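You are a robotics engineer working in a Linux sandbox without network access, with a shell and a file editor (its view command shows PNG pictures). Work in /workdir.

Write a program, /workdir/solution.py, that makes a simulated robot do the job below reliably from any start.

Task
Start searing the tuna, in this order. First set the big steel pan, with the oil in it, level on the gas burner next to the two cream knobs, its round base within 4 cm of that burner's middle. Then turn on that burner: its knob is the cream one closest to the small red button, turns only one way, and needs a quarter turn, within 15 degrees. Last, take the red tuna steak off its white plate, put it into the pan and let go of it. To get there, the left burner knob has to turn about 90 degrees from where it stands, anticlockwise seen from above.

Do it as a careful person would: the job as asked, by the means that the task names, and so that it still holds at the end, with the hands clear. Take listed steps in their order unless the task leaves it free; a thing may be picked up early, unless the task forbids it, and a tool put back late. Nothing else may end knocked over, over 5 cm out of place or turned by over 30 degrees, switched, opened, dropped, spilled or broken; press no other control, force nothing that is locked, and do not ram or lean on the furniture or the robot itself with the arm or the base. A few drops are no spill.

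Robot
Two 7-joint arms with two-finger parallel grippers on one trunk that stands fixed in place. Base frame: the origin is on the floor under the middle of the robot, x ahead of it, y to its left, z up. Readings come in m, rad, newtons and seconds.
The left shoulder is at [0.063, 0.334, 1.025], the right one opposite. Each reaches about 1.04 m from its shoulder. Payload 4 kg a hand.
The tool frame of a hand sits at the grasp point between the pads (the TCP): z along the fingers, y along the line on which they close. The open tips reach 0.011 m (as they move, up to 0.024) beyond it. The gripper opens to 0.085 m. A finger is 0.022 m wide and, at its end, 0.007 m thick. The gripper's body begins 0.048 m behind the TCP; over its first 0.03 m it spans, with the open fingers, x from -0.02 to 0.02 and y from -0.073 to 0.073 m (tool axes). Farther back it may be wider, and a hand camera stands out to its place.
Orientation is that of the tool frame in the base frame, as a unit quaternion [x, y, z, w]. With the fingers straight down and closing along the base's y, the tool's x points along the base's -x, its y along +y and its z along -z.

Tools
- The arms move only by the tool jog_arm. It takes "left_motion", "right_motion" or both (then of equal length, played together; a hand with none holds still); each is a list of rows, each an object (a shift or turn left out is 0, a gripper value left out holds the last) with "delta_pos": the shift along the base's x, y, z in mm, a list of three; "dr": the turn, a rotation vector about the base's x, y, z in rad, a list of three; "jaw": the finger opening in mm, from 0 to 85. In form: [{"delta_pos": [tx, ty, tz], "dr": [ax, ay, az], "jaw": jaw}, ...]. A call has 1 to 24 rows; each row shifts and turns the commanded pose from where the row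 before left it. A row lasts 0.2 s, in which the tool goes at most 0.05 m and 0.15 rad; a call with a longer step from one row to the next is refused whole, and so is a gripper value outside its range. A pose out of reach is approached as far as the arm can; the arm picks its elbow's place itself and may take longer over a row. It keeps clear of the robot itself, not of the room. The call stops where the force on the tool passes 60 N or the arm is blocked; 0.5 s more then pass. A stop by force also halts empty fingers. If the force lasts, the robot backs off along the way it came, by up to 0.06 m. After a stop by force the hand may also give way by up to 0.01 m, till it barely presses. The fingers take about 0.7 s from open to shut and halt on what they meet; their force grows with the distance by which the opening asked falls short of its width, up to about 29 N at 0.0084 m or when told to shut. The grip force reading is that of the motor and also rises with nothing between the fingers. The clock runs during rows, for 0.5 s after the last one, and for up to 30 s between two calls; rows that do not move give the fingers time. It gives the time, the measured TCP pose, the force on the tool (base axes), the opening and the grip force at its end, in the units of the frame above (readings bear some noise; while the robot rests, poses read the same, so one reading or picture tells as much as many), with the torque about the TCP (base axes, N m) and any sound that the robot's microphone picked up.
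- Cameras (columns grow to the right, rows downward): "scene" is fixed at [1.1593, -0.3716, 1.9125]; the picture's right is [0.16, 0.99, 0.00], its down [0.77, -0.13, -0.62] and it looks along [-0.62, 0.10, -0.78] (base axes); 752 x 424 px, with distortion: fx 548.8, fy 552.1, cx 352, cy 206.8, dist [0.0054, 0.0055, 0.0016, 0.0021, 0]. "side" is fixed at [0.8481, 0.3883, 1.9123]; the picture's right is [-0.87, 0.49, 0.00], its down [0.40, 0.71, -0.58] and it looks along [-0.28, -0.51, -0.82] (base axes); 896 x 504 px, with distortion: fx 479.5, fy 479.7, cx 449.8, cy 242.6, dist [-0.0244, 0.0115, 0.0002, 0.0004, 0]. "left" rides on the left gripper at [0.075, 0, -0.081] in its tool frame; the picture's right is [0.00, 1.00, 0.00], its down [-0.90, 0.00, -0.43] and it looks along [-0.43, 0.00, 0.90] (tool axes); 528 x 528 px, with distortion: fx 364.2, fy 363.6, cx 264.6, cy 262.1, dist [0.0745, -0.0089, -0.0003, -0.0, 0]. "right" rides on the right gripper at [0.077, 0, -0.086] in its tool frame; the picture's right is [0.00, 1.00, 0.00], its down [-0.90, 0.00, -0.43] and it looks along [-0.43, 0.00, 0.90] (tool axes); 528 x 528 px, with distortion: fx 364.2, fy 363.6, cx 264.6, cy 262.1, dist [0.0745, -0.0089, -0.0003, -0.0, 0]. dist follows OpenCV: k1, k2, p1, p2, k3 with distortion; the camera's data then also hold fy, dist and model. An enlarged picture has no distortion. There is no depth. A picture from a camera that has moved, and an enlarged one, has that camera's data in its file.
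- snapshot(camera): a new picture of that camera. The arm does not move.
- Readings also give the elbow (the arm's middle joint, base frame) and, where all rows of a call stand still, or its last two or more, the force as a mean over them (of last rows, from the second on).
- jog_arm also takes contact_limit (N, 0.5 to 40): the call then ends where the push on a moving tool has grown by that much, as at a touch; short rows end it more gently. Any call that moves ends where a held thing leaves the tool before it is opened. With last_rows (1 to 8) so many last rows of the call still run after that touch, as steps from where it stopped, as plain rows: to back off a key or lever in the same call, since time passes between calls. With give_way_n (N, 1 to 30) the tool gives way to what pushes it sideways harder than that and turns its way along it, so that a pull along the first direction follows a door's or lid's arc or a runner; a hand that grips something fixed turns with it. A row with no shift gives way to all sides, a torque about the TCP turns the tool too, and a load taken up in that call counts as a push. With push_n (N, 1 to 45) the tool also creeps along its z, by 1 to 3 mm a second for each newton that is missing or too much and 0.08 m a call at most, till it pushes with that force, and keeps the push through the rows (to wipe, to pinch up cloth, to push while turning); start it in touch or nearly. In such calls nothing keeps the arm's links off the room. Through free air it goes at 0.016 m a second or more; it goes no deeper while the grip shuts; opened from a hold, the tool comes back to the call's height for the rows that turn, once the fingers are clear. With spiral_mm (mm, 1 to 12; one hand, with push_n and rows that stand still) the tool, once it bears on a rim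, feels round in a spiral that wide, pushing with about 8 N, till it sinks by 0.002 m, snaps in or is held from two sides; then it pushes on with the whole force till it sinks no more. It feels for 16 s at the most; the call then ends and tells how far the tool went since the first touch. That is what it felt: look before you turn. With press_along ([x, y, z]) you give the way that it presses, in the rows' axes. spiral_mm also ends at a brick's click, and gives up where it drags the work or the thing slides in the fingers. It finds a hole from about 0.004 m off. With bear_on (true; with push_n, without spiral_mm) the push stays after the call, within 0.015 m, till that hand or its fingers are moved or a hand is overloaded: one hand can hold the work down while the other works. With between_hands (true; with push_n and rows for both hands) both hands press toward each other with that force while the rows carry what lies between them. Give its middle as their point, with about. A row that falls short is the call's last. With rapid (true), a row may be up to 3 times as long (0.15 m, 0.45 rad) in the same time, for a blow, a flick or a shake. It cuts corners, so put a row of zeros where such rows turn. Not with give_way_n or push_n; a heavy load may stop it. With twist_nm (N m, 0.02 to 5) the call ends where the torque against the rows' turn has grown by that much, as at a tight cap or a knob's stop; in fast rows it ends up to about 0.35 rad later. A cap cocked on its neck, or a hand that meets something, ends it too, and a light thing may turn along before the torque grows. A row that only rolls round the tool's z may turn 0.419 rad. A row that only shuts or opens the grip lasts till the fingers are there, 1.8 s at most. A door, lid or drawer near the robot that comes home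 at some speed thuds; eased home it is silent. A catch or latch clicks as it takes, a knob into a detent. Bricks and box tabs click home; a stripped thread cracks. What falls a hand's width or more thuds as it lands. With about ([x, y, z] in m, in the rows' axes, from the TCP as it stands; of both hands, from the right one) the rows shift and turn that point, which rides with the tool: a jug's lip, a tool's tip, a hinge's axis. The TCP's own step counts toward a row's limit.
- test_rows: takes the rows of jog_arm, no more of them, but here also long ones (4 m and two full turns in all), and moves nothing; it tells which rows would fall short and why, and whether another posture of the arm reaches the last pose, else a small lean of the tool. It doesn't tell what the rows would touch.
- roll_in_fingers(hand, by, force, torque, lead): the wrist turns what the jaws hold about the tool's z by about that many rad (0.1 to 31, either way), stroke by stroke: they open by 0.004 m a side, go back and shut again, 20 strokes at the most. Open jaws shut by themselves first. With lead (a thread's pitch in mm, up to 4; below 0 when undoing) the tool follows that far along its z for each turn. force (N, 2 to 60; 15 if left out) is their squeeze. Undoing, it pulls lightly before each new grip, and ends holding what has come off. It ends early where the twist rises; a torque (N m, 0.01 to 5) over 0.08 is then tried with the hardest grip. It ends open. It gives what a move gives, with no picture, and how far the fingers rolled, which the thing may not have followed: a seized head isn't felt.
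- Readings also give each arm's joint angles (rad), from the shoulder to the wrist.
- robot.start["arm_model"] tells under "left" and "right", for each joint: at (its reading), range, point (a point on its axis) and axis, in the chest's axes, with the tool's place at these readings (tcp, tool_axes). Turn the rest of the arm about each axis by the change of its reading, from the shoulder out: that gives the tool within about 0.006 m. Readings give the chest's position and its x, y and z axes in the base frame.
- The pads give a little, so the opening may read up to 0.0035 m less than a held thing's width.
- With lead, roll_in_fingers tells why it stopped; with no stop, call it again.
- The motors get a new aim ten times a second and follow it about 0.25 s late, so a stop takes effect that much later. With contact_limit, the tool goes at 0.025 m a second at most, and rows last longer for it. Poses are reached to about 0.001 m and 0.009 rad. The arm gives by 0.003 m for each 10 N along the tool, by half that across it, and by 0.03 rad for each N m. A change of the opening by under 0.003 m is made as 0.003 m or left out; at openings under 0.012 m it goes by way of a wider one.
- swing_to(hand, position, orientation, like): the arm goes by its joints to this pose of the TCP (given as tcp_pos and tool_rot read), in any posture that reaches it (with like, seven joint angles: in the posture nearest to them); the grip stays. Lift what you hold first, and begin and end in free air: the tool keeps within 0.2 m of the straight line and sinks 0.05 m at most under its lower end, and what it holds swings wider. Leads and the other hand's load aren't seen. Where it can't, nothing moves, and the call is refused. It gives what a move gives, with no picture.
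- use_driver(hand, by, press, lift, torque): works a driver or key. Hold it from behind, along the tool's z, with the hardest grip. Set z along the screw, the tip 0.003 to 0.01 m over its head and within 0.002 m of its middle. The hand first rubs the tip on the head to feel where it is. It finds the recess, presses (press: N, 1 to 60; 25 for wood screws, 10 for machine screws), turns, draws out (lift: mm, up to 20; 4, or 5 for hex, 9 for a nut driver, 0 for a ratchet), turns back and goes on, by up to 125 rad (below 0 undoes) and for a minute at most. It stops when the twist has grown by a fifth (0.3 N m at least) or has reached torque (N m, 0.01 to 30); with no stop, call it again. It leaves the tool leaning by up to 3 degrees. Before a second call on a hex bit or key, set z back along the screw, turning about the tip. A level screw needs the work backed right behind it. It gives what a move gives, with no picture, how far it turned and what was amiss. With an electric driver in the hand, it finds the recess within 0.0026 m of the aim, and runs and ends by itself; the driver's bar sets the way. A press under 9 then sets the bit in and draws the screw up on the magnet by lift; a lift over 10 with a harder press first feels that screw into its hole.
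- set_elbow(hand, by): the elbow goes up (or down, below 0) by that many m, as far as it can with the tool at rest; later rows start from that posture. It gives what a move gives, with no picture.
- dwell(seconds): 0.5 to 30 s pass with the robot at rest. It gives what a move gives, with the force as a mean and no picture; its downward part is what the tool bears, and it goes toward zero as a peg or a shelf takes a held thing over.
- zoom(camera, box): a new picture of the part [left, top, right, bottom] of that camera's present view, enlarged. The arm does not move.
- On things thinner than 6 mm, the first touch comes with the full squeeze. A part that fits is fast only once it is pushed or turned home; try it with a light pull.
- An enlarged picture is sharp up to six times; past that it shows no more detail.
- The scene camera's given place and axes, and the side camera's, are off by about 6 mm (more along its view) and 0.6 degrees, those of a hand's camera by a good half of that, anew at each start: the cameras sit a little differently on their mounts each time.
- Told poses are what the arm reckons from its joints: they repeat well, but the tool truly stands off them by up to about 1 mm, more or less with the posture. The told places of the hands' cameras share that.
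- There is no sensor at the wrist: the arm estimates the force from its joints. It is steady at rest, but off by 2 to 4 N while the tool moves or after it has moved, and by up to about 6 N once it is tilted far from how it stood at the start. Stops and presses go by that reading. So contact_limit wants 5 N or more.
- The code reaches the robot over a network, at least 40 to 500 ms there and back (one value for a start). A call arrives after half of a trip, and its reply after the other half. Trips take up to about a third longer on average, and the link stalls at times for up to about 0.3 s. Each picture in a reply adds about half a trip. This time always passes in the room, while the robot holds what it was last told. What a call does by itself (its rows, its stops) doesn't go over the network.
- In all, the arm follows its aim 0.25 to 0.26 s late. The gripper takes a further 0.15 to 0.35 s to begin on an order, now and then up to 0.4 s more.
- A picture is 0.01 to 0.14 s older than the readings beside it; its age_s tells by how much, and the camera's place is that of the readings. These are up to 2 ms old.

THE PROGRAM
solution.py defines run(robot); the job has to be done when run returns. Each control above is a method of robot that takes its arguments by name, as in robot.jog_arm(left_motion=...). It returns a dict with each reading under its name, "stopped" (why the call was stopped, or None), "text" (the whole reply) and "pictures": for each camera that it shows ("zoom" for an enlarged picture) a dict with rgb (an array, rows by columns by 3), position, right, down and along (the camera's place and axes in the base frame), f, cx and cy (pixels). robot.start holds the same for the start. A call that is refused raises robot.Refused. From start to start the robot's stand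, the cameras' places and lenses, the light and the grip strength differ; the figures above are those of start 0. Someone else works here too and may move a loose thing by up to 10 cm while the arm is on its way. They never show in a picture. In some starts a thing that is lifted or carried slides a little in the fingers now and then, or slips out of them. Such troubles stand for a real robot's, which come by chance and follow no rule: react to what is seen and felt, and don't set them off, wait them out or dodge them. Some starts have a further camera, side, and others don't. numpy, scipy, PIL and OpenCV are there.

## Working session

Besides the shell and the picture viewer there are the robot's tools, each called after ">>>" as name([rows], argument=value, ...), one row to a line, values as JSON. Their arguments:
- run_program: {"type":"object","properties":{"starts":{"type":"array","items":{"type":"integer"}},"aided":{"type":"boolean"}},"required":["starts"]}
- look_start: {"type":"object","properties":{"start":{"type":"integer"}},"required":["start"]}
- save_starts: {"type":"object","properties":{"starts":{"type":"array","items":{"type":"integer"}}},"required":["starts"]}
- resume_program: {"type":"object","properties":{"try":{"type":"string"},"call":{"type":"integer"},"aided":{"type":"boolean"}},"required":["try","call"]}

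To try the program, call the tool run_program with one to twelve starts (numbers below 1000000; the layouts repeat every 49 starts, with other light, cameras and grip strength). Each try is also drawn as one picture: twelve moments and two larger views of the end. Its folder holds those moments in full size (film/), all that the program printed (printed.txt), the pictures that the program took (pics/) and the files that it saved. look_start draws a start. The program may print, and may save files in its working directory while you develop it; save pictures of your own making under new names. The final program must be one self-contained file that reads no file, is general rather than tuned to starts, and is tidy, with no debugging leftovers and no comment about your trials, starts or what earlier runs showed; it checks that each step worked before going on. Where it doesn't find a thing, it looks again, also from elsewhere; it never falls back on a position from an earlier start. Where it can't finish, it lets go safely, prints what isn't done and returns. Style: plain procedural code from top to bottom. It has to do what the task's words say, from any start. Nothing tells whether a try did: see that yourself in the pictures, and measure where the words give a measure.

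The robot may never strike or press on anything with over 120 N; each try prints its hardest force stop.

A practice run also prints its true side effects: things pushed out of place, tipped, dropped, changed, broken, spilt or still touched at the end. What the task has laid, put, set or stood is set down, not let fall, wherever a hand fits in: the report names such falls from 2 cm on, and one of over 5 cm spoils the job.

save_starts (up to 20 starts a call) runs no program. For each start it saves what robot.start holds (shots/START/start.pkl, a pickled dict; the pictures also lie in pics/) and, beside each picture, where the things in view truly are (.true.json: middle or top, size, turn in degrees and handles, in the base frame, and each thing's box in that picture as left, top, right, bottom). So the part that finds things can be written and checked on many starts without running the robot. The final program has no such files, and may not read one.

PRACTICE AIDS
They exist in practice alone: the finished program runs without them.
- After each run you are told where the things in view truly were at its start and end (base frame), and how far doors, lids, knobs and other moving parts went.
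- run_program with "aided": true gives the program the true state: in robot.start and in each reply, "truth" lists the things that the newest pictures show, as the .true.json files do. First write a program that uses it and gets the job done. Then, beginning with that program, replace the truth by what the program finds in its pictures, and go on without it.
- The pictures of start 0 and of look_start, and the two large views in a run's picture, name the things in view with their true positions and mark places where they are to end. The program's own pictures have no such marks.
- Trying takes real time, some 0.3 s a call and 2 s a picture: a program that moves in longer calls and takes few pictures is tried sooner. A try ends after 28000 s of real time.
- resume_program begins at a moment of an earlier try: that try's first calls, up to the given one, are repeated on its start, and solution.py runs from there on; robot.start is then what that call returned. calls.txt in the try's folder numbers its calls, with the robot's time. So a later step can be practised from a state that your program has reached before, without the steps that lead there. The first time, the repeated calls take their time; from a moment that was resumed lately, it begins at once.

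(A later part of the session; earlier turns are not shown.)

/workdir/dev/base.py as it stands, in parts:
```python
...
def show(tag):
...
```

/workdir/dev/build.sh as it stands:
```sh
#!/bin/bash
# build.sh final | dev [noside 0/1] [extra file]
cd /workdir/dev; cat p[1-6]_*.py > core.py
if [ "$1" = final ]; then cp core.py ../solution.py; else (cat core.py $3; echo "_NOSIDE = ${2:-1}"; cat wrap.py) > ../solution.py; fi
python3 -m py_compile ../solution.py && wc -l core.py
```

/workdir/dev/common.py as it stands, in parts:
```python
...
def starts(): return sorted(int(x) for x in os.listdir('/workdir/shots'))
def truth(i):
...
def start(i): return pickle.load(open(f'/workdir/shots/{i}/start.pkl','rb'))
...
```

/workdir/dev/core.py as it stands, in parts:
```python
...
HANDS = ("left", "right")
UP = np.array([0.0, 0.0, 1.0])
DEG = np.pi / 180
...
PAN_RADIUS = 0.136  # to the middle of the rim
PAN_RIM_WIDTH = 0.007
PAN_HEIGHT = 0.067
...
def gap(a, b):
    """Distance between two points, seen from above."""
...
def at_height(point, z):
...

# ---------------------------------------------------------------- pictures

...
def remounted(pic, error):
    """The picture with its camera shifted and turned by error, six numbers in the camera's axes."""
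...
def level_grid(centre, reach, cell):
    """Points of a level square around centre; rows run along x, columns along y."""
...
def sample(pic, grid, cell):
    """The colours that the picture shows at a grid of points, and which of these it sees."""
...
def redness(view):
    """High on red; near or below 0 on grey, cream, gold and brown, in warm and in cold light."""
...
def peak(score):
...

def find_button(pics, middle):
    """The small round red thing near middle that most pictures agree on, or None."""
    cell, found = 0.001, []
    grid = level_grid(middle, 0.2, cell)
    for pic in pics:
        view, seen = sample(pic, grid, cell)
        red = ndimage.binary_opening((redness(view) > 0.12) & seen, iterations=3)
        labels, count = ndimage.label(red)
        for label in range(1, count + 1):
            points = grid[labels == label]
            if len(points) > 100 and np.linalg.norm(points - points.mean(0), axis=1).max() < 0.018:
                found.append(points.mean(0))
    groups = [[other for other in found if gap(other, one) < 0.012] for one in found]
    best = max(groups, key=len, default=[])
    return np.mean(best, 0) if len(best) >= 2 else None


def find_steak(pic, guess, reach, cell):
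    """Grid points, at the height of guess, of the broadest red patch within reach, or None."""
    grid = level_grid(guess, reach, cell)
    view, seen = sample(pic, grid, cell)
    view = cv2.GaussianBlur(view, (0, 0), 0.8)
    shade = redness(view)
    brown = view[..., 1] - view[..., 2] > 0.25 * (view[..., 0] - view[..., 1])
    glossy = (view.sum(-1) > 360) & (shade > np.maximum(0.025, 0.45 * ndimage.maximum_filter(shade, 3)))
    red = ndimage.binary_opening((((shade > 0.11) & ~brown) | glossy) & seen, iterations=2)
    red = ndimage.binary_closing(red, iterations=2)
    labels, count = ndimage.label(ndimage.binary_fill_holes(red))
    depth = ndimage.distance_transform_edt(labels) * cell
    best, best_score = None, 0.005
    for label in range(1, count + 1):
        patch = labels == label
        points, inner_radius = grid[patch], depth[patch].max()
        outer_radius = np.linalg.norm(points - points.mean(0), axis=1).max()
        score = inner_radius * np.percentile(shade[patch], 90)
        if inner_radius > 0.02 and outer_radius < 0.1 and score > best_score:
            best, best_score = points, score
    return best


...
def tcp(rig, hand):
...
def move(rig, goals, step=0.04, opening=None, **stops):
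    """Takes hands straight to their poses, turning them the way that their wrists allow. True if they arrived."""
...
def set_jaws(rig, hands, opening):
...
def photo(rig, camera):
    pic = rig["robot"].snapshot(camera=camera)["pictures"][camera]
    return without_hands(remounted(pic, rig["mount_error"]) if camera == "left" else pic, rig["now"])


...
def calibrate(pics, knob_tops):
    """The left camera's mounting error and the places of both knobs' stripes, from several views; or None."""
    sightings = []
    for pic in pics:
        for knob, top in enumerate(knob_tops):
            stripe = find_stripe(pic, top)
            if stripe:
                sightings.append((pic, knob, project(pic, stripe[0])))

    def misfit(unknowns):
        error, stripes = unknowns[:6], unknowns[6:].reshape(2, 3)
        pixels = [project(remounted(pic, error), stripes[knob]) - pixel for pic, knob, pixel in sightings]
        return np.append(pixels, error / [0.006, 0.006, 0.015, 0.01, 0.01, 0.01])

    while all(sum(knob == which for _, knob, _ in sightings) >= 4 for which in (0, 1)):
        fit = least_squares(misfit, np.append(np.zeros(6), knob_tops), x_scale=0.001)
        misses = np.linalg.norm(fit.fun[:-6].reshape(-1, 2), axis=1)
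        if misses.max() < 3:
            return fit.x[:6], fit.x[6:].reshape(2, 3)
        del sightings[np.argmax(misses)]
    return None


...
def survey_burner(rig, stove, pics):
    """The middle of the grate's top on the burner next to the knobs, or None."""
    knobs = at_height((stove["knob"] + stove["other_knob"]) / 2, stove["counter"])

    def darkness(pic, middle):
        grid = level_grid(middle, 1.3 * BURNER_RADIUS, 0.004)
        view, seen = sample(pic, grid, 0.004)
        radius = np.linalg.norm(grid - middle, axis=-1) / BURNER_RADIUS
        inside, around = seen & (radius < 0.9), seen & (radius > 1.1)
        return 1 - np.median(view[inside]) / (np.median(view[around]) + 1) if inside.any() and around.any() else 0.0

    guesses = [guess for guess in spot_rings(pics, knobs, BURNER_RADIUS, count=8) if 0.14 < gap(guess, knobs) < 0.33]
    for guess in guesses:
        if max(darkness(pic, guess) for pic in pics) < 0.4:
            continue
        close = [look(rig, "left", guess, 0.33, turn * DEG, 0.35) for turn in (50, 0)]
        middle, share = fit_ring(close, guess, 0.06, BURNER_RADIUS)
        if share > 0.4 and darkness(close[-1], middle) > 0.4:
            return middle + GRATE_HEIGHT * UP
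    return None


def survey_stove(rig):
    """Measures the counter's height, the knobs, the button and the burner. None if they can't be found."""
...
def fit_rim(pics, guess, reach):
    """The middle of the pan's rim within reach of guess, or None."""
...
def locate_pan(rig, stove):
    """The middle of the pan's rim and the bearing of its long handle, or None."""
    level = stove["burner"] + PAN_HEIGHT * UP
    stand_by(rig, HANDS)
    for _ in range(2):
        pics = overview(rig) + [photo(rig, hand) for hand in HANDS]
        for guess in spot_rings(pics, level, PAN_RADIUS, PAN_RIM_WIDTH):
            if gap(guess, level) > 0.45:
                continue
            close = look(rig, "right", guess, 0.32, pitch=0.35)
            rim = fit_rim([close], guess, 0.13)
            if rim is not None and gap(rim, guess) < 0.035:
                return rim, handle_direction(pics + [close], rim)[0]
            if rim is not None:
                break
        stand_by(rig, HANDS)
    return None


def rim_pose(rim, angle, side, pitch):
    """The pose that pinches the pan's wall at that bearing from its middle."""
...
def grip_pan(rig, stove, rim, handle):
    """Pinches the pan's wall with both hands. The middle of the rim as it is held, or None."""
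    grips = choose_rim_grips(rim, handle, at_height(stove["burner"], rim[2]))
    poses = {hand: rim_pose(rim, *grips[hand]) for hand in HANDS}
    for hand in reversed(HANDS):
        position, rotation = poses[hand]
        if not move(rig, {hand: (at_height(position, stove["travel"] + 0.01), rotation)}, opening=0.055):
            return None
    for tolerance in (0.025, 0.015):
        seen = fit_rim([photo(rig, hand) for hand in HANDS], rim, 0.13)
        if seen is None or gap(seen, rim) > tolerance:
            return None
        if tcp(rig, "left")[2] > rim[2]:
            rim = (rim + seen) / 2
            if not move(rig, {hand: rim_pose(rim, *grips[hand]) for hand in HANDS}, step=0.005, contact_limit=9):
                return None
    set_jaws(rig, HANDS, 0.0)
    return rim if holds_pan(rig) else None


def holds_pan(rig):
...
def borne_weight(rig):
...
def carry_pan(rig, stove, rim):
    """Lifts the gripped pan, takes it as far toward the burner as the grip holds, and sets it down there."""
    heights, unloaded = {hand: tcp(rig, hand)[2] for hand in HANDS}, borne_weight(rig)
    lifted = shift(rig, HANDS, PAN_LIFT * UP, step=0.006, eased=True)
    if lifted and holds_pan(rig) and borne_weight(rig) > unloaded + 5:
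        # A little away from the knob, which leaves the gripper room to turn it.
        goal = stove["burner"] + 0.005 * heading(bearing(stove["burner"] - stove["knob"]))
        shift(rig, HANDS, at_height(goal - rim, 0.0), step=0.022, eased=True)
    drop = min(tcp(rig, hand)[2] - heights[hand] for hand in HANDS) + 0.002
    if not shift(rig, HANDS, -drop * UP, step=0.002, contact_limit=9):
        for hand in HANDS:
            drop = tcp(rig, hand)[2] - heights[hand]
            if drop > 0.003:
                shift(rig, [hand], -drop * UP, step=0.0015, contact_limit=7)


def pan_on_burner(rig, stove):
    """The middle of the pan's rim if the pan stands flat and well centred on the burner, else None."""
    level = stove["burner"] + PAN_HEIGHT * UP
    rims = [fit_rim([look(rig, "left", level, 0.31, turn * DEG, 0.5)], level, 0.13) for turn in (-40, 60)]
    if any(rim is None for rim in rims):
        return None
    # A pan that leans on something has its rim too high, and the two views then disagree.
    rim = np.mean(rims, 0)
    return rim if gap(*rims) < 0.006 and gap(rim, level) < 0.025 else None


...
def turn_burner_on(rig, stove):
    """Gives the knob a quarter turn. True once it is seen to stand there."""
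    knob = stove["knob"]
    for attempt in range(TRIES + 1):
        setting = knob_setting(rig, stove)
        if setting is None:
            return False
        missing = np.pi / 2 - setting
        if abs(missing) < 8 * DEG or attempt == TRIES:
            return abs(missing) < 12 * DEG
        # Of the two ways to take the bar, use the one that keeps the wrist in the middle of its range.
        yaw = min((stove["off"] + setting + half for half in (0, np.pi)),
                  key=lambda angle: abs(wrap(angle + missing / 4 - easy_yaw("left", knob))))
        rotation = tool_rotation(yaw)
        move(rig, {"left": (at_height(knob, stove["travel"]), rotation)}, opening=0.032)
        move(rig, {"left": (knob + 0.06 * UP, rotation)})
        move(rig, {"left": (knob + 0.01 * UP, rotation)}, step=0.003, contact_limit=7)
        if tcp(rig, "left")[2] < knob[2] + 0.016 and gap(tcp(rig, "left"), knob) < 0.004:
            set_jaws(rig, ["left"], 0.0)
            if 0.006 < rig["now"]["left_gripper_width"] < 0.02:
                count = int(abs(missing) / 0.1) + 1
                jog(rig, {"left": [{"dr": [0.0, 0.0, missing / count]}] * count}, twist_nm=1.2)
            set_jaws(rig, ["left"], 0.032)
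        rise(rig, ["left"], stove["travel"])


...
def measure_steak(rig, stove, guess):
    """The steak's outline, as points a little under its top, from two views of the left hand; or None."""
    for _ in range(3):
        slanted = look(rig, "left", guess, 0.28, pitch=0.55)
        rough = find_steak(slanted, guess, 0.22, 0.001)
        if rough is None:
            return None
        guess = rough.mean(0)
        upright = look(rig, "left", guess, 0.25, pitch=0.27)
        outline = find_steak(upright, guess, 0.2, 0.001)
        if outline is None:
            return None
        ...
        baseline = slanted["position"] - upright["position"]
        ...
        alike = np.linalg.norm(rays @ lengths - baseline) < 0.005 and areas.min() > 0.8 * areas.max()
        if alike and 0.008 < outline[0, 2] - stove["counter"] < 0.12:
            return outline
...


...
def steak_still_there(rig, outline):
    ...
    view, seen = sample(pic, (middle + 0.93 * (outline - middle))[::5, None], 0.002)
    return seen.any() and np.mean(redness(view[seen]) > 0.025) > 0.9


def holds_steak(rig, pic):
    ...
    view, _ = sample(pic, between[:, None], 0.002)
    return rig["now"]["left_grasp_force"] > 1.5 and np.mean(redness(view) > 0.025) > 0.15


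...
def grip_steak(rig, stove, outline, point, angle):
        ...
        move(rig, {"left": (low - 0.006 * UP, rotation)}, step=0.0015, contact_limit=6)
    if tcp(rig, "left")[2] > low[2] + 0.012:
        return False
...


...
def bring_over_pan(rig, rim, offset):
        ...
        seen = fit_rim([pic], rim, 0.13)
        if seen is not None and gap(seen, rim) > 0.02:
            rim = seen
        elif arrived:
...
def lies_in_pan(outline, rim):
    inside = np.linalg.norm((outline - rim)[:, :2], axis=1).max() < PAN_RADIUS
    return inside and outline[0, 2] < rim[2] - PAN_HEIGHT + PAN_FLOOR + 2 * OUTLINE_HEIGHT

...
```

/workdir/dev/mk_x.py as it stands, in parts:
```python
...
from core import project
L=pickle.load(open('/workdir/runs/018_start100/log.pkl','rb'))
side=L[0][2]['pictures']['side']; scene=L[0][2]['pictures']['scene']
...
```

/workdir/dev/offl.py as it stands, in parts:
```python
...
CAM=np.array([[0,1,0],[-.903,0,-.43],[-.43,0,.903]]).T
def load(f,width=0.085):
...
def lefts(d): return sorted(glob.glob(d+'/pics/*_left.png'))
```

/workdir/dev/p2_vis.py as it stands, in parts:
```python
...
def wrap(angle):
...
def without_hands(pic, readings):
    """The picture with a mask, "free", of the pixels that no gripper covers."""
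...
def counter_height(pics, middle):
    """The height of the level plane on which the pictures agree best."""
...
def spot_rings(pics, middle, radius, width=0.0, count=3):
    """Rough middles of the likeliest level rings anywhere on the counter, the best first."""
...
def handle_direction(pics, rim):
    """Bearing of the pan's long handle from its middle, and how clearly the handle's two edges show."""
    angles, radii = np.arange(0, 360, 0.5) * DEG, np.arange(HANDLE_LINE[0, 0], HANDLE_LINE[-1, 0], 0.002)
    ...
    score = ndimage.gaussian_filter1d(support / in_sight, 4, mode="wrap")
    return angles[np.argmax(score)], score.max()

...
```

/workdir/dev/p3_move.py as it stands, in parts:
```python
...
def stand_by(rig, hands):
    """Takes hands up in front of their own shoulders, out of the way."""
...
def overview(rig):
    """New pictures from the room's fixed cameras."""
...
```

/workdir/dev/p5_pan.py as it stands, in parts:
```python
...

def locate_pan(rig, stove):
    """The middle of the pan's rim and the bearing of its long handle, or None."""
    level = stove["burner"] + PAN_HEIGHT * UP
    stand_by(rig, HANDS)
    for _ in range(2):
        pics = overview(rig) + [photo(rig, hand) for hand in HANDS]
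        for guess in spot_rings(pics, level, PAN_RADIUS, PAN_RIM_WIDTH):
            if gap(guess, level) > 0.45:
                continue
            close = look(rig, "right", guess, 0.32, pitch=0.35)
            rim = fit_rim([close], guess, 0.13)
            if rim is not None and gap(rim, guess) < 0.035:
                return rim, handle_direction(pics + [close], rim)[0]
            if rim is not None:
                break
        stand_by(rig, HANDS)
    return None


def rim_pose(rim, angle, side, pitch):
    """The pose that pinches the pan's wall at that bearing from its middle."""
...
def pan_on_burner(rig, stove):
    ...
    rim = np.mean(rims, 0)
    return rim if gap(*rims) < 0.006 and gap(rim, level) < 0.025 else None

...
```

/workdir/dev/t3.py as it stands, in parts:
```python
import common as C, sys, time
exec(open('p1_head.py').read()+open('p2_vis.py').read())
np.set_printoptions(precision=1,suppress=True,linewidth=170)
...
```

```bash
cd /workdir/dev; cat > t7.py <<'E'
from offl import *
import types
d='/workdir/runs/022_start683222'
st=pickle.load(open('/workdir/shots/683222/start.pkl','rb'))
fs=iter(lefts(d)[1:8])
def look(rig,hand,target,*a,**k):
    print('look',target.round(3))
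    return C.remounted(load(next(fs)),rig['mount_error'])
C.look=look; C.stand_by=lambda *a:None
def tr(n):
    f=getattr(C,n)
    def g(*a,**k):
        r=f(*a,**k); print(n,str(r).replace('\n',' ').replace('array','')[:420]); return r
    setattr(C,n,g)
np.set_printoptions(precision=3,suppress=True)
for n in 'counter_height spot_rings calibrate find_button fit_ring survey_knobs survey_burner'.split(): tr(n)
try: C.survey_stove({'robot':types.SimpleNamespace(start=st),'now':st,'mount_error':np.zeros(6)})
except StopIteration: pass
E
sleep 20; python3 t7.py
```

```text
counter_height 0.9080000000000001
spot_rings [([0.486, 0.123, 0.908]), ([0.609, 0.12 , 0.908]), ([0.552, 0.345, 0.908]), ([ 0.822, -0.234,  0.908]), ([0.813, 0.273, 0.908])]
look [0.549 0.181 0.944]
look [0.567 0.121 0.944]
look [0.498 0.123 0.944]
look [0.549 0.171 0.944]
look [0.546 0.072 0.944]
look [0.597 0.12  0.944]
look [0.548 0.122 0.944]
calibrate (([ 0.001,  0.001,  0.002,  0.006, -0.005, -0.006]), ([[0.474, 0.124, 0.946],        [0.594, 0.124, 0.946]]))
find_button [0.689 0.123 0.928]
fit_ring (([0.485, 0.124, 0.911]), np.float32(0.9480207))
fit_ring (([0.604, 0.124, 0.911]), np.float32(0.77956456))
survey_knobs {'counter': np.float64(0.9104106551473868), 'knob': ([0.604, 0.124, 0.946]), 'other_knob': ([0.485, 0.124, 0.946]), 'button': ([0.689, 0.123, 0.928]), 'off': np.float64(-3.1407012184732817)}
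spot_rings [([ 0.551, -0.095,  0.91 ]), ([0.533, 0.331, 0.91 ]), ([ 0.5  , -0.347,  0.91 ]), ([0.524, 0.634, 0.91 ]), ([ 0.548, -0.398,  0.91 ]), ([0.578, 0.385, 0.91 ]), ([0.602, 0.319, 0.91 ]), ([ 0.572, -0.332,  0.91 ])]
look [ 0.551 -0.095  0.91 ]
```

```bash
cd /workdir/dev; cat > t8.py <<'E'
from offl import *
import sys
from scipy import ndimage
from multiprocessing import Pool
def one(d):
    pics=[load(f) for f in lefts(d)[1:8]]
    p=pics[-1]; R=np.array([p['right'],p['down'],p['along']]).T@CAM.T
    mid=p['position']+0.22*R@C.CLEAR_SIGHT
    B=np.array([.443+.05*round((mid[0]-.445)/.05),-.137+.05*round((mid[1]-.075)/.05),0])+[.149,.212,0]
    grid=C.level_grid(C.at_height(mid,.928),.2,.001); out=''
    for th in (.12,.05):
        ok=[];bad=0
        for p in pics:
            v,s=C.sample(p,grid,.001)
            lab,n=ndimage.label(ndimage.binary_opening((C.redness(v)>th)&s,iterations=3))
            for l in range(1,n+1):
                P=grid[lab==l]; r=np.linalg.norm(P-P.mean(0),axis=1).max()
                if C.gap(P.mean(0),B)<.02: ok.append('%d/%d'%(len(P),r*1000))
                elif len(P)>100 and r<.024: bad+=1
        out+=' | '+' '.join(ok)+' bad%d'%bad
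    return d[23:]+out
ds=[d for a in sys.argv[1:] for d in sorted(glob.glob('/workdir/runs/%s_*'%a))]
with Pool(6) as P: print('\n'.join(P.map(one,ds)))
E
python3 t8.py 022; cd ../runs; for d in 016_* 018_* 021_*; do echo -n "${d:9} "; grep "= fit_ring" $d/log.txt | sed 's/.*, 0\.\(..\).*/\1/' | tr '\n' ' '; grep handle_dir $d/log.txt | cut -c21-; done
```

```text
137717 | 273/10 405/14 232/11 188/9 257/9 196/10 bad0 | 366/12 471/15 328/12 320/12 312/10 314/12 bad2
15515 | 173/9 374/13 59/5 85/6 248/9 39/4 bad0 | 321/12 432/14 294/11 294/12 312/10 289/12 bad13
212 | 286/12 395/14 252/11 247/10 278/10 262/12 bad0 | 369/14 459/15 332/13 325/12 341/12 339/12 bad5
248818 | 285/11 403/14 235/9 268/11 283/10 185/8 bad0 | 380/13 468/15 342/13 346/13 334/11 265/11 bad2
26616 | 205/9 407/14 59/5 80/6 287/10 bad0 | 356/12 473/15 324/12 323/12 347/11 179/8 bad3
3313 | 383/13 422/14 349/12 327/12 277/10 295/11 bad0 | 441/14 474/15 406/13 393/13 327/10 331/11 bad2
359919 | 260/10 408/14 213/11 201/11 277/10 241/9 bad0 | 365/13 471/15 332/12 336/12 334/11 323/12 bad2
4414 | 312/11 435/14 291/11 264/11 288/10 289/11 bad0 | 397/13 501/16 352/13 335/12 346/11 340/12 bad5
461020 | 225/12 428/14 42/4 80/6 79/6 278/10 bad0 | 366/13 488/15 344/13 336/13 335/11 323/13 bad2
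572121 | 409/13 462/15 387/13 371/13 320/10 322/11 bad0 | 487/15 524/16 444/14 438/14 383/11 351/12 bad2
683222 | 404/14 70/5 215/10 bad0 | 339/12 460/15 296/12 316/12 334/11 314/13 bad2
794323 | 303/11 428/14 275/12 267/11 294/10 276/11 bad0 | 384/12 490/15 343/13 336/12 343/11 337/12 bad3
10 91 83 69 57 69 43 66 71 66 76  (3.8310, 0.5339)
11 92 82 73 68 70 51 67 77 77 80  (3.8135, 0.5163)
12 88 80 74 62 69 62 71 73 77 82  (3.7612, 0.4349)
5 93 82 73 65 76 64 69 75 75 73  (3.8048, 0.5345)
6 92 84 74 67 75 65 68 75 75 75  (3.8572, 0.5129)
7 92 83 71 65 63 48 73 71 72 75  (3.8223, 0.4650)
8 92 86 69 67 58 53 70 71 71 77  (3.8223, 0.4838)
9 94 83 72 71 73 66 70 70 72 74  (3.8223, 0.5493)
100 91 81 75 68 70 53 68 78 77 78  (3.8485, 0.5360)
101 95 80 72 62 73 67 69 72 76 77  (3.8223, 0.5321)
102 90 83 71 63 65 52 69 71 72 76  (3.8397, 0.5526)
103 93 85 74 60 61 50 71 74 76 77  (3.7699, 0.5428)
104 92 91 67 53 59 58 65 67 63 75  (3.7961, 0.5503)
105 92 80 69 53 70 52 71 66 71 75  (3.8048, 0.5227)
106 94 83 73 59 71 57 72 72 76 72  (3.8048, 0.4496)
107 93 82 72 62 73 61 67 74 74 78  (3.8048, 0.5967)
108 89 86 68 69 69 53 63 64 64 74  (3.8223, 0.4977)
109 94 82 74 72 72 59 70 75 77 74  (3.7961, 0.5436)
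110 90 79 71 60 67 64 65 72 71 77  (3.8135, 0.5631)
111 94 87 71 65 68 56 73 75 76 78  (3.8397, 0.5585)
19 88 87 72 51 58 46 64 63 62 62  (3.7874, 0.4961)
20 89 80 73 69 58 48 69 71 71 66  (3.7961, 0.4354)
21 91 86 71 52 62 48 65 66 67 63  (3.7961, 0.5378)
24 92 85 70 61 71 64 71 75 75 70  (3.8223, 0.5278)
```

```bash
cd /workdir/dev; python3 - <<'E'
s=open('p2_vis.py').read()
a=s.index('def find_button'); b=s.index('def find_steak')
s=s[:a]+'''def find_button(pics, middle):
    """The small round red thing near middle that the pictures agree on best, or None. Glare turns it pale pink."""
    cell, spots = 0.001, []
    grid = level_grid(middle, 0.2, cell)
    for pic in pics:
        view, seen = sample(pic, grid, cell)
        shade = redness(view)
        labels, _ = ndimage.label(ndimage.binary_opening((shade > 0.05) & seen, iterations=3))
        small = [False] + [max(labels[box].shape) * cell < 0.04 for box in ndimage.find_objects(labels)]
        spots.append(cv2.GaussianBlur(shade * np.array(small)[labels], (0, 0), 5))
    best = peak(sum(spots))
    return grid[best] if sum(spot[best] > 0.04 for spot in spots) >= 2 else None


'''+s[b:]
open('p2_vis.py','w').write(s)
s=open('p5_pan.py').read()
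a=s.index('    for tolerance in'); b=s.index('    set_jaws(rig, HANDS, 0.0)')
s=s[:a]+'''    seen = fit_rim([photo(rig, hand) for hand in HANDS], rim, 0.13)
    if seen is None or gap(seen, rim) > 0.025:
        return None
    rim = (rim + seen) / 2
    if not move(rig, {hand: rim_pose(rim, *grips[hand]) for hand in HANDS}, step=0.005, contact_limit=9):
        return None
    seen = fit_rim([photo(rig, hand) for hand in HANDS], rim, 0.13)
    if seen is not None and gap(seen, rim) > 0.02:
        return None
'''+s[b:]
open('p5_pan.py','w').write(s)
E
./build.sh final; python3 t6.py 016 018 021 022 | sed 's/.*button//' | tr -d '\n'; echo
cat > replay.py <<'E'
import pickle,sys,glob,types,numpy as np,cv2
from multiprocessing import Pool
src=open('/workdir/dev/core.py').read()
def ins(before,code):
    global src
    assert before in src, before
    i=src.index(before); ls=src.rfind('\n',0,i)+1; ind=src[ls:len(src)-len(src[ls:].lstrip())]
    src=src[:ls]+ind+code+'\n'+src[ls:]
ins('return grid[best] if sum(spot','M("button 2nd view",sorted(s[best] for s in spots)[-2]); M("button rival ratio",(sum(spots)*(np.linalg.norm(grid-grid[best],axis=-1)>.03)).max()/sum(spots).max())')
ins('if misses.max() < 3','M("cal miss <3",misses.max())')
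ins('if max(darkness(pic, guess)','M("dark far >.4",max(darkness(pic, guess) for pic in pics))')
ins('if share > 0.4 and darkness','M("dark close >.4",darkness(close[-1], middle))')
ins('if rim is not None and gap(rim, guess) < 0.035','M("pan guess <.035",gap(rim,guess))')
ins('if seen is None or gap(seen, rim) > 0.025','M("pan above <.025",gap(seen,rim))')
ins('if seen is not None and gap(seen, rim) > 0.02:\n        return','M("pan at rim <.02",gap(seen,rim))')
ins('if lifted and holds_pan(rig)','M("weight >5",borne_weight(rig)-unloaded)')
ins('return rim if gap(*rims)','M("two rims <.006",gap(*rims)); M("rim-knob >.077",gap(rim,stove["knob"])-PAN_RADIUS)')
ins('if tcp(rig, "left")[2] < knob[2] + 0.016','M("knob gap <.004",gap(tcp(rig,"left"),knob))')
ins('if alike and','M("steak rays <.005",np.linalg.norm(rays @ lengths - baseline)); M("steak areas >.8",areas.min()/areas.max()); M("steak z",outline[0,2]-stove["counter"])')
ins('return seen.any() and','M("still there >.9",np.mean(redness(view[seen]) > 0.025))')
ins('return rig["now"]["left_grasp_force"] > 1.5','M("held red >.15",np.mean(redness(view) > 0.025)); M("held force",rig["now"]["left_grasp_force"])')
ins('if tcp(rig, "left")[2] > low[2] + 0.012','M("touch -.006..+.012",tcp(rig,"left")[2]-low[2])')
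ins('return inside and outline','gap(outline[0],rim)<.2 and M("in pan <.136",np.linalg.norm((outline - rim)[:, :2], axis=1).max())')
def one(d):
    L=pickle.load(open(d+'/log.pkl','rb')); it=iter(L[1:]); out=[]
    def call(name):
        def f(**k):
            while True:
                n,kk,r=next(it)
                if n==name: break
            if 'pictures' in r: r['pictures']={c:dict(p,rgb=cv2.imdecode(p['rgb'],1)) for c,p in r['pictures'].items()}
            return r
        return f
    G={'M':lambda k,v:out.append((k,float(v),d[14:])),'print':lambda *a:out.append(('end '+a[0][:8],1,d[14:]))}
    exec(src,G)
    try: G['run'](types.SimpleNamespace(start=L[0][2],Refused=KeyError,jog_arm=call('jog_arm'),snapshot=call('snapshot')))
    except Exception as e: out.append(('exc '+repr(e),1,d[14:]))
    return out
ds=[d for a in sys.argv[1:] for d in sorted(glob.glob('/workdir/runs/%s*'%a))]
with Pool(6) as P: R=sum(P.map(one,ds),[])
for k in dict.fromkeys(r[0] for r in R):
    v=sorted((r[1],r[2]) for r in R if r[0]==k); x=np.array([a for a,_ in v])
    print('%-22s n%3d mean %.4f sd %.4f min %.4f (%s) max %.4f (%s)'%(k,len(v),x.mean(),x.std(),*v[0],*v[-1]))
E
OMP_NUM_THREADS=1 python3 replay.py 016 018 021_start2
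```

```text
924 core.py
 [-4.  0.] [-4.  1.] [-5. -0.] [-3.  0.] [-3. -1.] [-4. -0.] [-3.  0.] [-4. -0.] [-5.  1.] [-2.  2.] [-3.  1.] [-5.  1.] [-2. -1.] [-2. -0.] [-3. -0.] [-3.  0.] [-2. -1.] [-4.  0.] [-5. -1.] [-3.  1.] [-3. -1.] [-5.  2.] [-3.  0.] [-3.  0.] [-3. -0.] [-4. -1.] [-2. -1.] [-4. -0.] [-4.  0.] [-2. -0.] [-3. -0.] [-3.  0.] [-3. -0.] [-2. -0.] [-4. -1.] [-3.  1.]
cal miss <3            n 23 mean 0.5726 sd 0.1694 min 0.2891 (021_start24) max 1.0545 (018_start105)
button 2nd view        n 23 mean 0.1690 sd 0.0319 min 0.1250 (018_start101) max 0.2504 (018_start104)
button rival ratio     n 23 mean 0.0935 sd 0.0414 min 0.0001 (018_start111) max 0.2048 (016_start9)
dark far >.4           n 23 mean 0.8539 sd 0.0241 min 0.8104 (018_start103) max 0.9172 (018_start104)
dark close >.4         n 23 mean 0.8495 sd 0.0192 min 0.8198 (016_start5) max 0.8930 (018_start104)
pan guess <.035        n 23 mean 0.0081 sd 0.0062 min 0.0010 (018_start105) max 0.0204 (018_start100)
pan above <.025        n 23 mean 0.0026 sd 0.0016 min 0.0000 (021_start20) max 0.0063 (018_start104)
pan at rim <.02        n 23 mean 0.0057 sd 0.0027 min 0.0022 (016_start5) max 0.0117 (021_start20)
weight >5              n 23 mean 17.1565 sd 1.6344 min 14.6000 (016_start10) max 19.8000 (016_start12)
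two rims <.006         n 23 mean 0.0025 sd 0.0008 min 0.0010 (018_start101) max 0.0045 (018_start108)
rim-knob >.077         n 23 mean 0.0895 sd 0.0012 min 0.0873 (016_start11) max 0.0928 (016_start12)
knob gap <.004         n 23 mean 0.0006 sd 0.0003 min 0.0001 (016_start11) max 0.0016 (018_start108)
steak rays <.005       n 23 mean 0.0005 sd 0.0005 min 0.0000 (021_start24) max 0.0017 (018_start102)
steak areas >.8        n 23 mean 0.9857 sd 0.0065 min 0.9692 (018_start102) max 0.9958 (018_start108)
steak z                n 23 mean 0.0241 sd 0.0018 min 0.0200 (016_start11) max 0.0268 (018_start101)
still there >.9        n 23 mean 1.0000 sd 0.0000 min 1.0000 (016_start10) max 1.0000 (021_start24)
touch -.006..+.012     n 23 mean 0.0013 sd 0.0014 min -0.0013 (018_start103) max 0.0038 (016_start8)
held red >.15          n 69 mean 1.0000 sd 0.0000 min 1.0000 (016_start10) max 1.0000 (021_start24)
held force             n 69 mean 11.1507 sd 2.0438 min 9.2000 (018_start104) max 18.4000 (016_start5)
exc StopIteration()    n 19 mean 1.0000 sd 0.0000 min 1.0000 (016_start10) max 1.0000 (018_start111)
in pan <.136           n  4 mean 0.0693 sd 0.0012 min 0.0677 (021_start21) max 0.0709 (016_start6)
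end Done: th           n  4 mean 1.0000 sd 0.0000 min 1.0000 (016_start6) max 1.0000 (021_start24)
```

```bash
cd /workdir/dev; python3 - <<'E'
s=open('p5_pan.py').read()
a=s.index('def locate_pan'); b=s.index('def rim_pose')
s=s[:a]+'''def locate_pan(rig, stove):
    """The middle of the pan's rim and the bearing of its long handle, or None."""
    level = stove["burner"] + PAN_HEIGHT * UP
    pics = all_views(rig)
    for guess in spot_rings(pics, level, PAN_RADIUS, PAN_RIM_WIDTH):
        if gap(guess, level) > 0.45:
            continue
        close = look(rig, "right", guess, 0.32, pitch=0.35)
        rim = fit_rim([close], guess, 0.13)
        if rim is None:
            close = look(rig, "right", guess, 0.38, turn=50 * DEG, pitch=0.5)
            rim = fit_rim([close], guess, 0.13)
        if rim is not None:
            if gap(rim, guess) > 0.035:  # it may have been moved meanwhile
                pics = all_views(rig)
            return rim, handle_direction(pics + [close], rim)
    return None


'''+s[b:]
s=s.replace('gap(*rims) < 0.006','gap(*rims) < 0.009')
open('p5_pan.py','w').write(s)
s=open('p3_move.py').read()
s=s.replace('''def look(rig''','''def all_views(rig):
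    """New pictures from every camera, with both hands out of the way."""
    stand_by(rig, HANDS)
    return overview(rig) + [photo(rig, hand) for hand in HANDS]


def look(rig''')
open('p3_move.py','w').write(s)
s=open('p2_vis.py').read()
s=s.replace('''"""Bearing of the pan's long handle from its middle, and how clearly the handle's two edges show."""''','''"""Bearing of the pan's long handle from its middle: the one along which edges show most clearly."""''')
s=s.replace('return angles[np.argmax(score)], score.max()','return angles[np.argmax(score)]')
open('p2_vis.py','w').write(s)
E
./build.sh final
cat > t9.py <<'E'
import sys,numpy as np,core as C
from common import truth,start,starts
from multiprocessing import Pool
def one(i):
    st=start(i); B=np.array(truth(i)['left burnerT']['top']); out=[]
    for noside in (0,1):
        if noside and 'side' not in st['pictures']: continue
        pics=[C.without_hands(p,st) for c,p in st['pictures'].items() if not(noside and c=='side')]
        a=np.array([.6,0,0]); a[2]=C.counter_height(pics,a)
        dials=C.spot_rings(pics,a,C.DIAL_RADIUS,count=5)
        pairs=[(p,q) for k,p in enumerate(dials) for q in dials[:k] if 2*C.DIAL_RADIUS<C.gap(p,q)<.16]
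        e=[max(C.gap(u,B+o) for u,o in zip(sorted(p,key=lambda d:d[0]),([-.058,.212,0],[.062,.212,0]))) for p in pairs[:2]]+[9]
        kn=B+[.002,.212,-.022]
        g=[x for x in C.spot_rings(pics,kn,C.BURNER_RADIUS,count=8) if .14<C.gap(x,kn)<.33]
        rim=C.spot_rings(pics,B+[0,0,.067],C.PAN_RADIUS,C.PAN_RIM_WIDTH)[0]
        out.append((i,noside,abs(a[2]-.91),e[0],min([C.gap(x,B) for x in g]+[9]),C.gap(rim,B+[-.008,-.258,0]),abs(C.wrap(C.handle_direction(pics,B+[-.008,-.258,.067])-3.81)),'side' in st['pictures']))
    return out
with Pool(6) as P: R=np.array(sum(P.map(one,[i for i in starts() if 5000<=i<6000]),[]))
print(len(R),'cases; starts without side:',(R[:,7]==0).sum())
for k,n in enumerate('height dials burner pan handle'.split()):
    o=np.argsort(-R[:,k+2])[:4]; print(n,'median %.3f'%np.median(R[:,k+2]),[(int(R[j,0]),int(R[j,1]),round(float(R[j,k+2]),3)) for j in o])
E
```

```text
930 core.py
```

>>> save_starts(starts=[5000,5001,5002,5003,5004,5005,5006,5007,5008,5009,5010,5011,5012,5013,5014,5015,5016,5017,5018,5019])

```text
shots/5000: start.pkl, pics/000_scene.true.json, pics/000_right.true.json, pics/000_left.true.json, pics/000_side.true.json
shots/5001: start.pkl, pics/000_scene.true.json, pics/000_right.true.json, pics/000_left.true.json, pics/000_side.true.json
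shots/5002: start.pkl, pics/000_scene.true.json, pics/000_right.true.json, pics/000_left.true.json, pics/000_side.true.json
shots/5003: start.pkl, pics/000_scene.true.json, pics/000_right.true.json, pics/000_left.true.json, pics/000_side.true.json
shots/5004: start.pkl, pics/000_scene.true.json, pics/000_right.true.json, pics/000_left.true.json, pics/000_side.true.json
shots/5005: start.pkl, pics/000_scene.true.json, pics/000_right.true.json, pics/000_left.true.json, pics/000_side.true.json
shots/5006: start.pkl, pics/000_scene.true.json, pics/000_right.true.json, pics/000_left.true.json, pics/000_side.true.json
shots/5007: start.pkl, pics/000_scene.true.json, pics/000_right.true.json, pics/000_left.true.json, pics/000_side.true.json
shots/5008: start.pkl, pics/000_scene.true.json, pics/000_right.true.json, pics/000_left.true.json, pics/000_side.true.json
shots/5009: start.pkl, pics/000_scene.true.json, pics/000_right.true.json, pics/000_left.true.json, pics/000_side.true.json
shots/5010: start.pkl, pics/000_scene.true.json, pics/000_right.true.json, pics/000_left.true.json, pics/000_side.true.json
shots/5011: start.pkl, pics/000_scene.true.json, pics/000_right.true.json, pics/000_left.true.json, pics/000_side.true.json
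shots/5012: start.pkl, pics/000_scene.true.json, pics/000_right.true.json, pics/000_left.true.json, pics/000_side.true.json
shots/5013: start.pkl, pics/000_scene.true.json, pics/000_right.true.json, pics/000_left.true.json, pics/000_side.true.json
shots/5014: start.pkl, pics/000_scene.true.json, pics/000_right.true.json, pics/000_left.true.json, pics/000_side.true.json
shots/5015: start.pkl, pics/000_scene.true.json, pics/000_right.true.json, pics/000_left.true.json, pics/000_side.true.json
shots/5016: start.pkl, pics/000_scene.true.json, pics/000_right.true.json, pics/000_left.true.json, pics/000_side.true.json
shots/5017: start.pkl, pics/000_scene.true.json, pics/000_right.true.json, pics/000_left.true.json, pics/000_side.true.json
shots/5018: start.pkl, pics/000_scene.true.json, pics/000_right.true.json, pics/000_left.true.json, pics/000_side.true.json
shots/5019: start.pkl, pics/000_scene.true.json, pics/000_right.true.json, pics/000_left.true.json, pics/000_side.true.json
```

>>> save_starts(starts=[5020,5021,5022,5023,5024,5025,5026,5027,5028,5029,5030,5031,5032,5033,5034,5035,5036,5037,5038,5039])

```text
shots/5020: start.pkl, pics/000_scene.true.json, pics/000_right.true.json, pics/000_left.true.json, pics/000_side.true.json
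shots/5021: start.pkl, pics/000_scene.true.json, pics/000_right.true.json, pics/000_left.true.json, pics/000_side.true.json
shots/5022: start.pkl, pics/000_scene.true.json, pics/000_right.true.json, pics/000_left.true.json, pics/000_side.true.json
shots/5023: start.pkl, pics/000_scene.true.json, pics/000_right.true.json, pics/000_left.true.json, pics/000_side.true.json
shots/5024: start.pkl, pics/000_scene.true.json, pics/000_right.true.json, pics/000_left.true.json, pics/000_side.true.json
shots/5025: start.pkl, pics/000_scene.true.json, pics/000_right.true.json, pics/000_left.true.json, pics/000_side.true.json
shots/5026: start.pkl, pics/000_scene.true.json, pics/000_right.true.json, pics/000_left.true.json, pics/000_side.true.json
shots/5027: start.pkl, pics/000_scene.true.json, pics/000_right.true.json, pics/000_left.true.json, pics/000_side.true.json
shots/5028: start.pkl, pics/000_scene.true.json, pics/000_right.true.json, pics/000_left.true.json, pics/000_side.true.json
shots/5029: start.pkl, pics/000_scene.true.json, pics/000_right.true.json, pics/000_left.true.json, pics/000_side.true.json
shots/5030: start.pkl, pics/000_scene.true.json, pics/000_right.true.json, pics/000_left.true.json, pics/000_side.true.json
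shots/5031: start.pkl, pics/000_scene.true.json, pics/000_right.true.json, pics/000_left.true.json, pics/000_side.true.json
shots/5032: start.pkl, pics/000_scene.true.json, pics/000_right.true.json, pics/000_left.true.json, pics/000_side.true.json
shots/5033: start.pkl, pics/000_scene.true.json, pics/000_right.true.json, pics/000_left.true.json, pics/000_side.true.json
shots/5034: start.pkl, pics/000_scene.true.json, pics/000_right.true.json, pics/000_left.true.json, pics/000_side.true.json
shots/5035: start.pkl, pics/000_scene.true.json, pics/000_right.true.json, pics/000_left.true.json, pics/000_side.true.json
shots/5036: start.pkl, pics/000_scene.true.json, pics/000_right.true.json, pics/000_left.true.json, pics/000_side.true.json
shots/5037: start.pkl, pics/000_scene.true.json, pics/000_right.true.json, pics/000_left.true.json, pics/000_side.true.json
shots/5038: start.pkl, pics/000_scene.true.json, pics/000_right.true.json, pics/000_left.true.json, pics/000_side.true.json
shots/5039: start.pkl, pics/000_scene.true.json, pics/000_right.true.json, pics/000_left.true.json, pics/000_side.true.json
```

```bash
cd /workdir/dev; OMP_NUM_THREADS=1 python3 t9.py
```

```text
80 cases; starts without side: 0
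height median 0.006 [(5011, 1, 0.018), (5017, 1, 0.018), (5018, 1, 0.014), (5015, 1, 0.014)]
dials median 0.006 [(5017, 1, 0.026), (5002, 1, 0.025), (5023, 1, 0.021), (5016, 1, 0.019)]
burner median 0.004 [(5014, 1, 0.021), (5033, 1, 0.019), (5011, 1, 0.016), (5011, 0, 0.016)]
pan median 0.009 [(5035, 1, 0.024), (5011, 1, 0.022), (5028, 1, 0.021), (5014, 1, 0.021)]
handle median 0.021 [(5018, 1, 0.092), (5014, 1, 0.091), (5011, 1, 0.082), (5023, 1, 0.075)]
```

```bash
cd /workdir/dev; ./build.sh dev 1
```

```text
930 core.py
```

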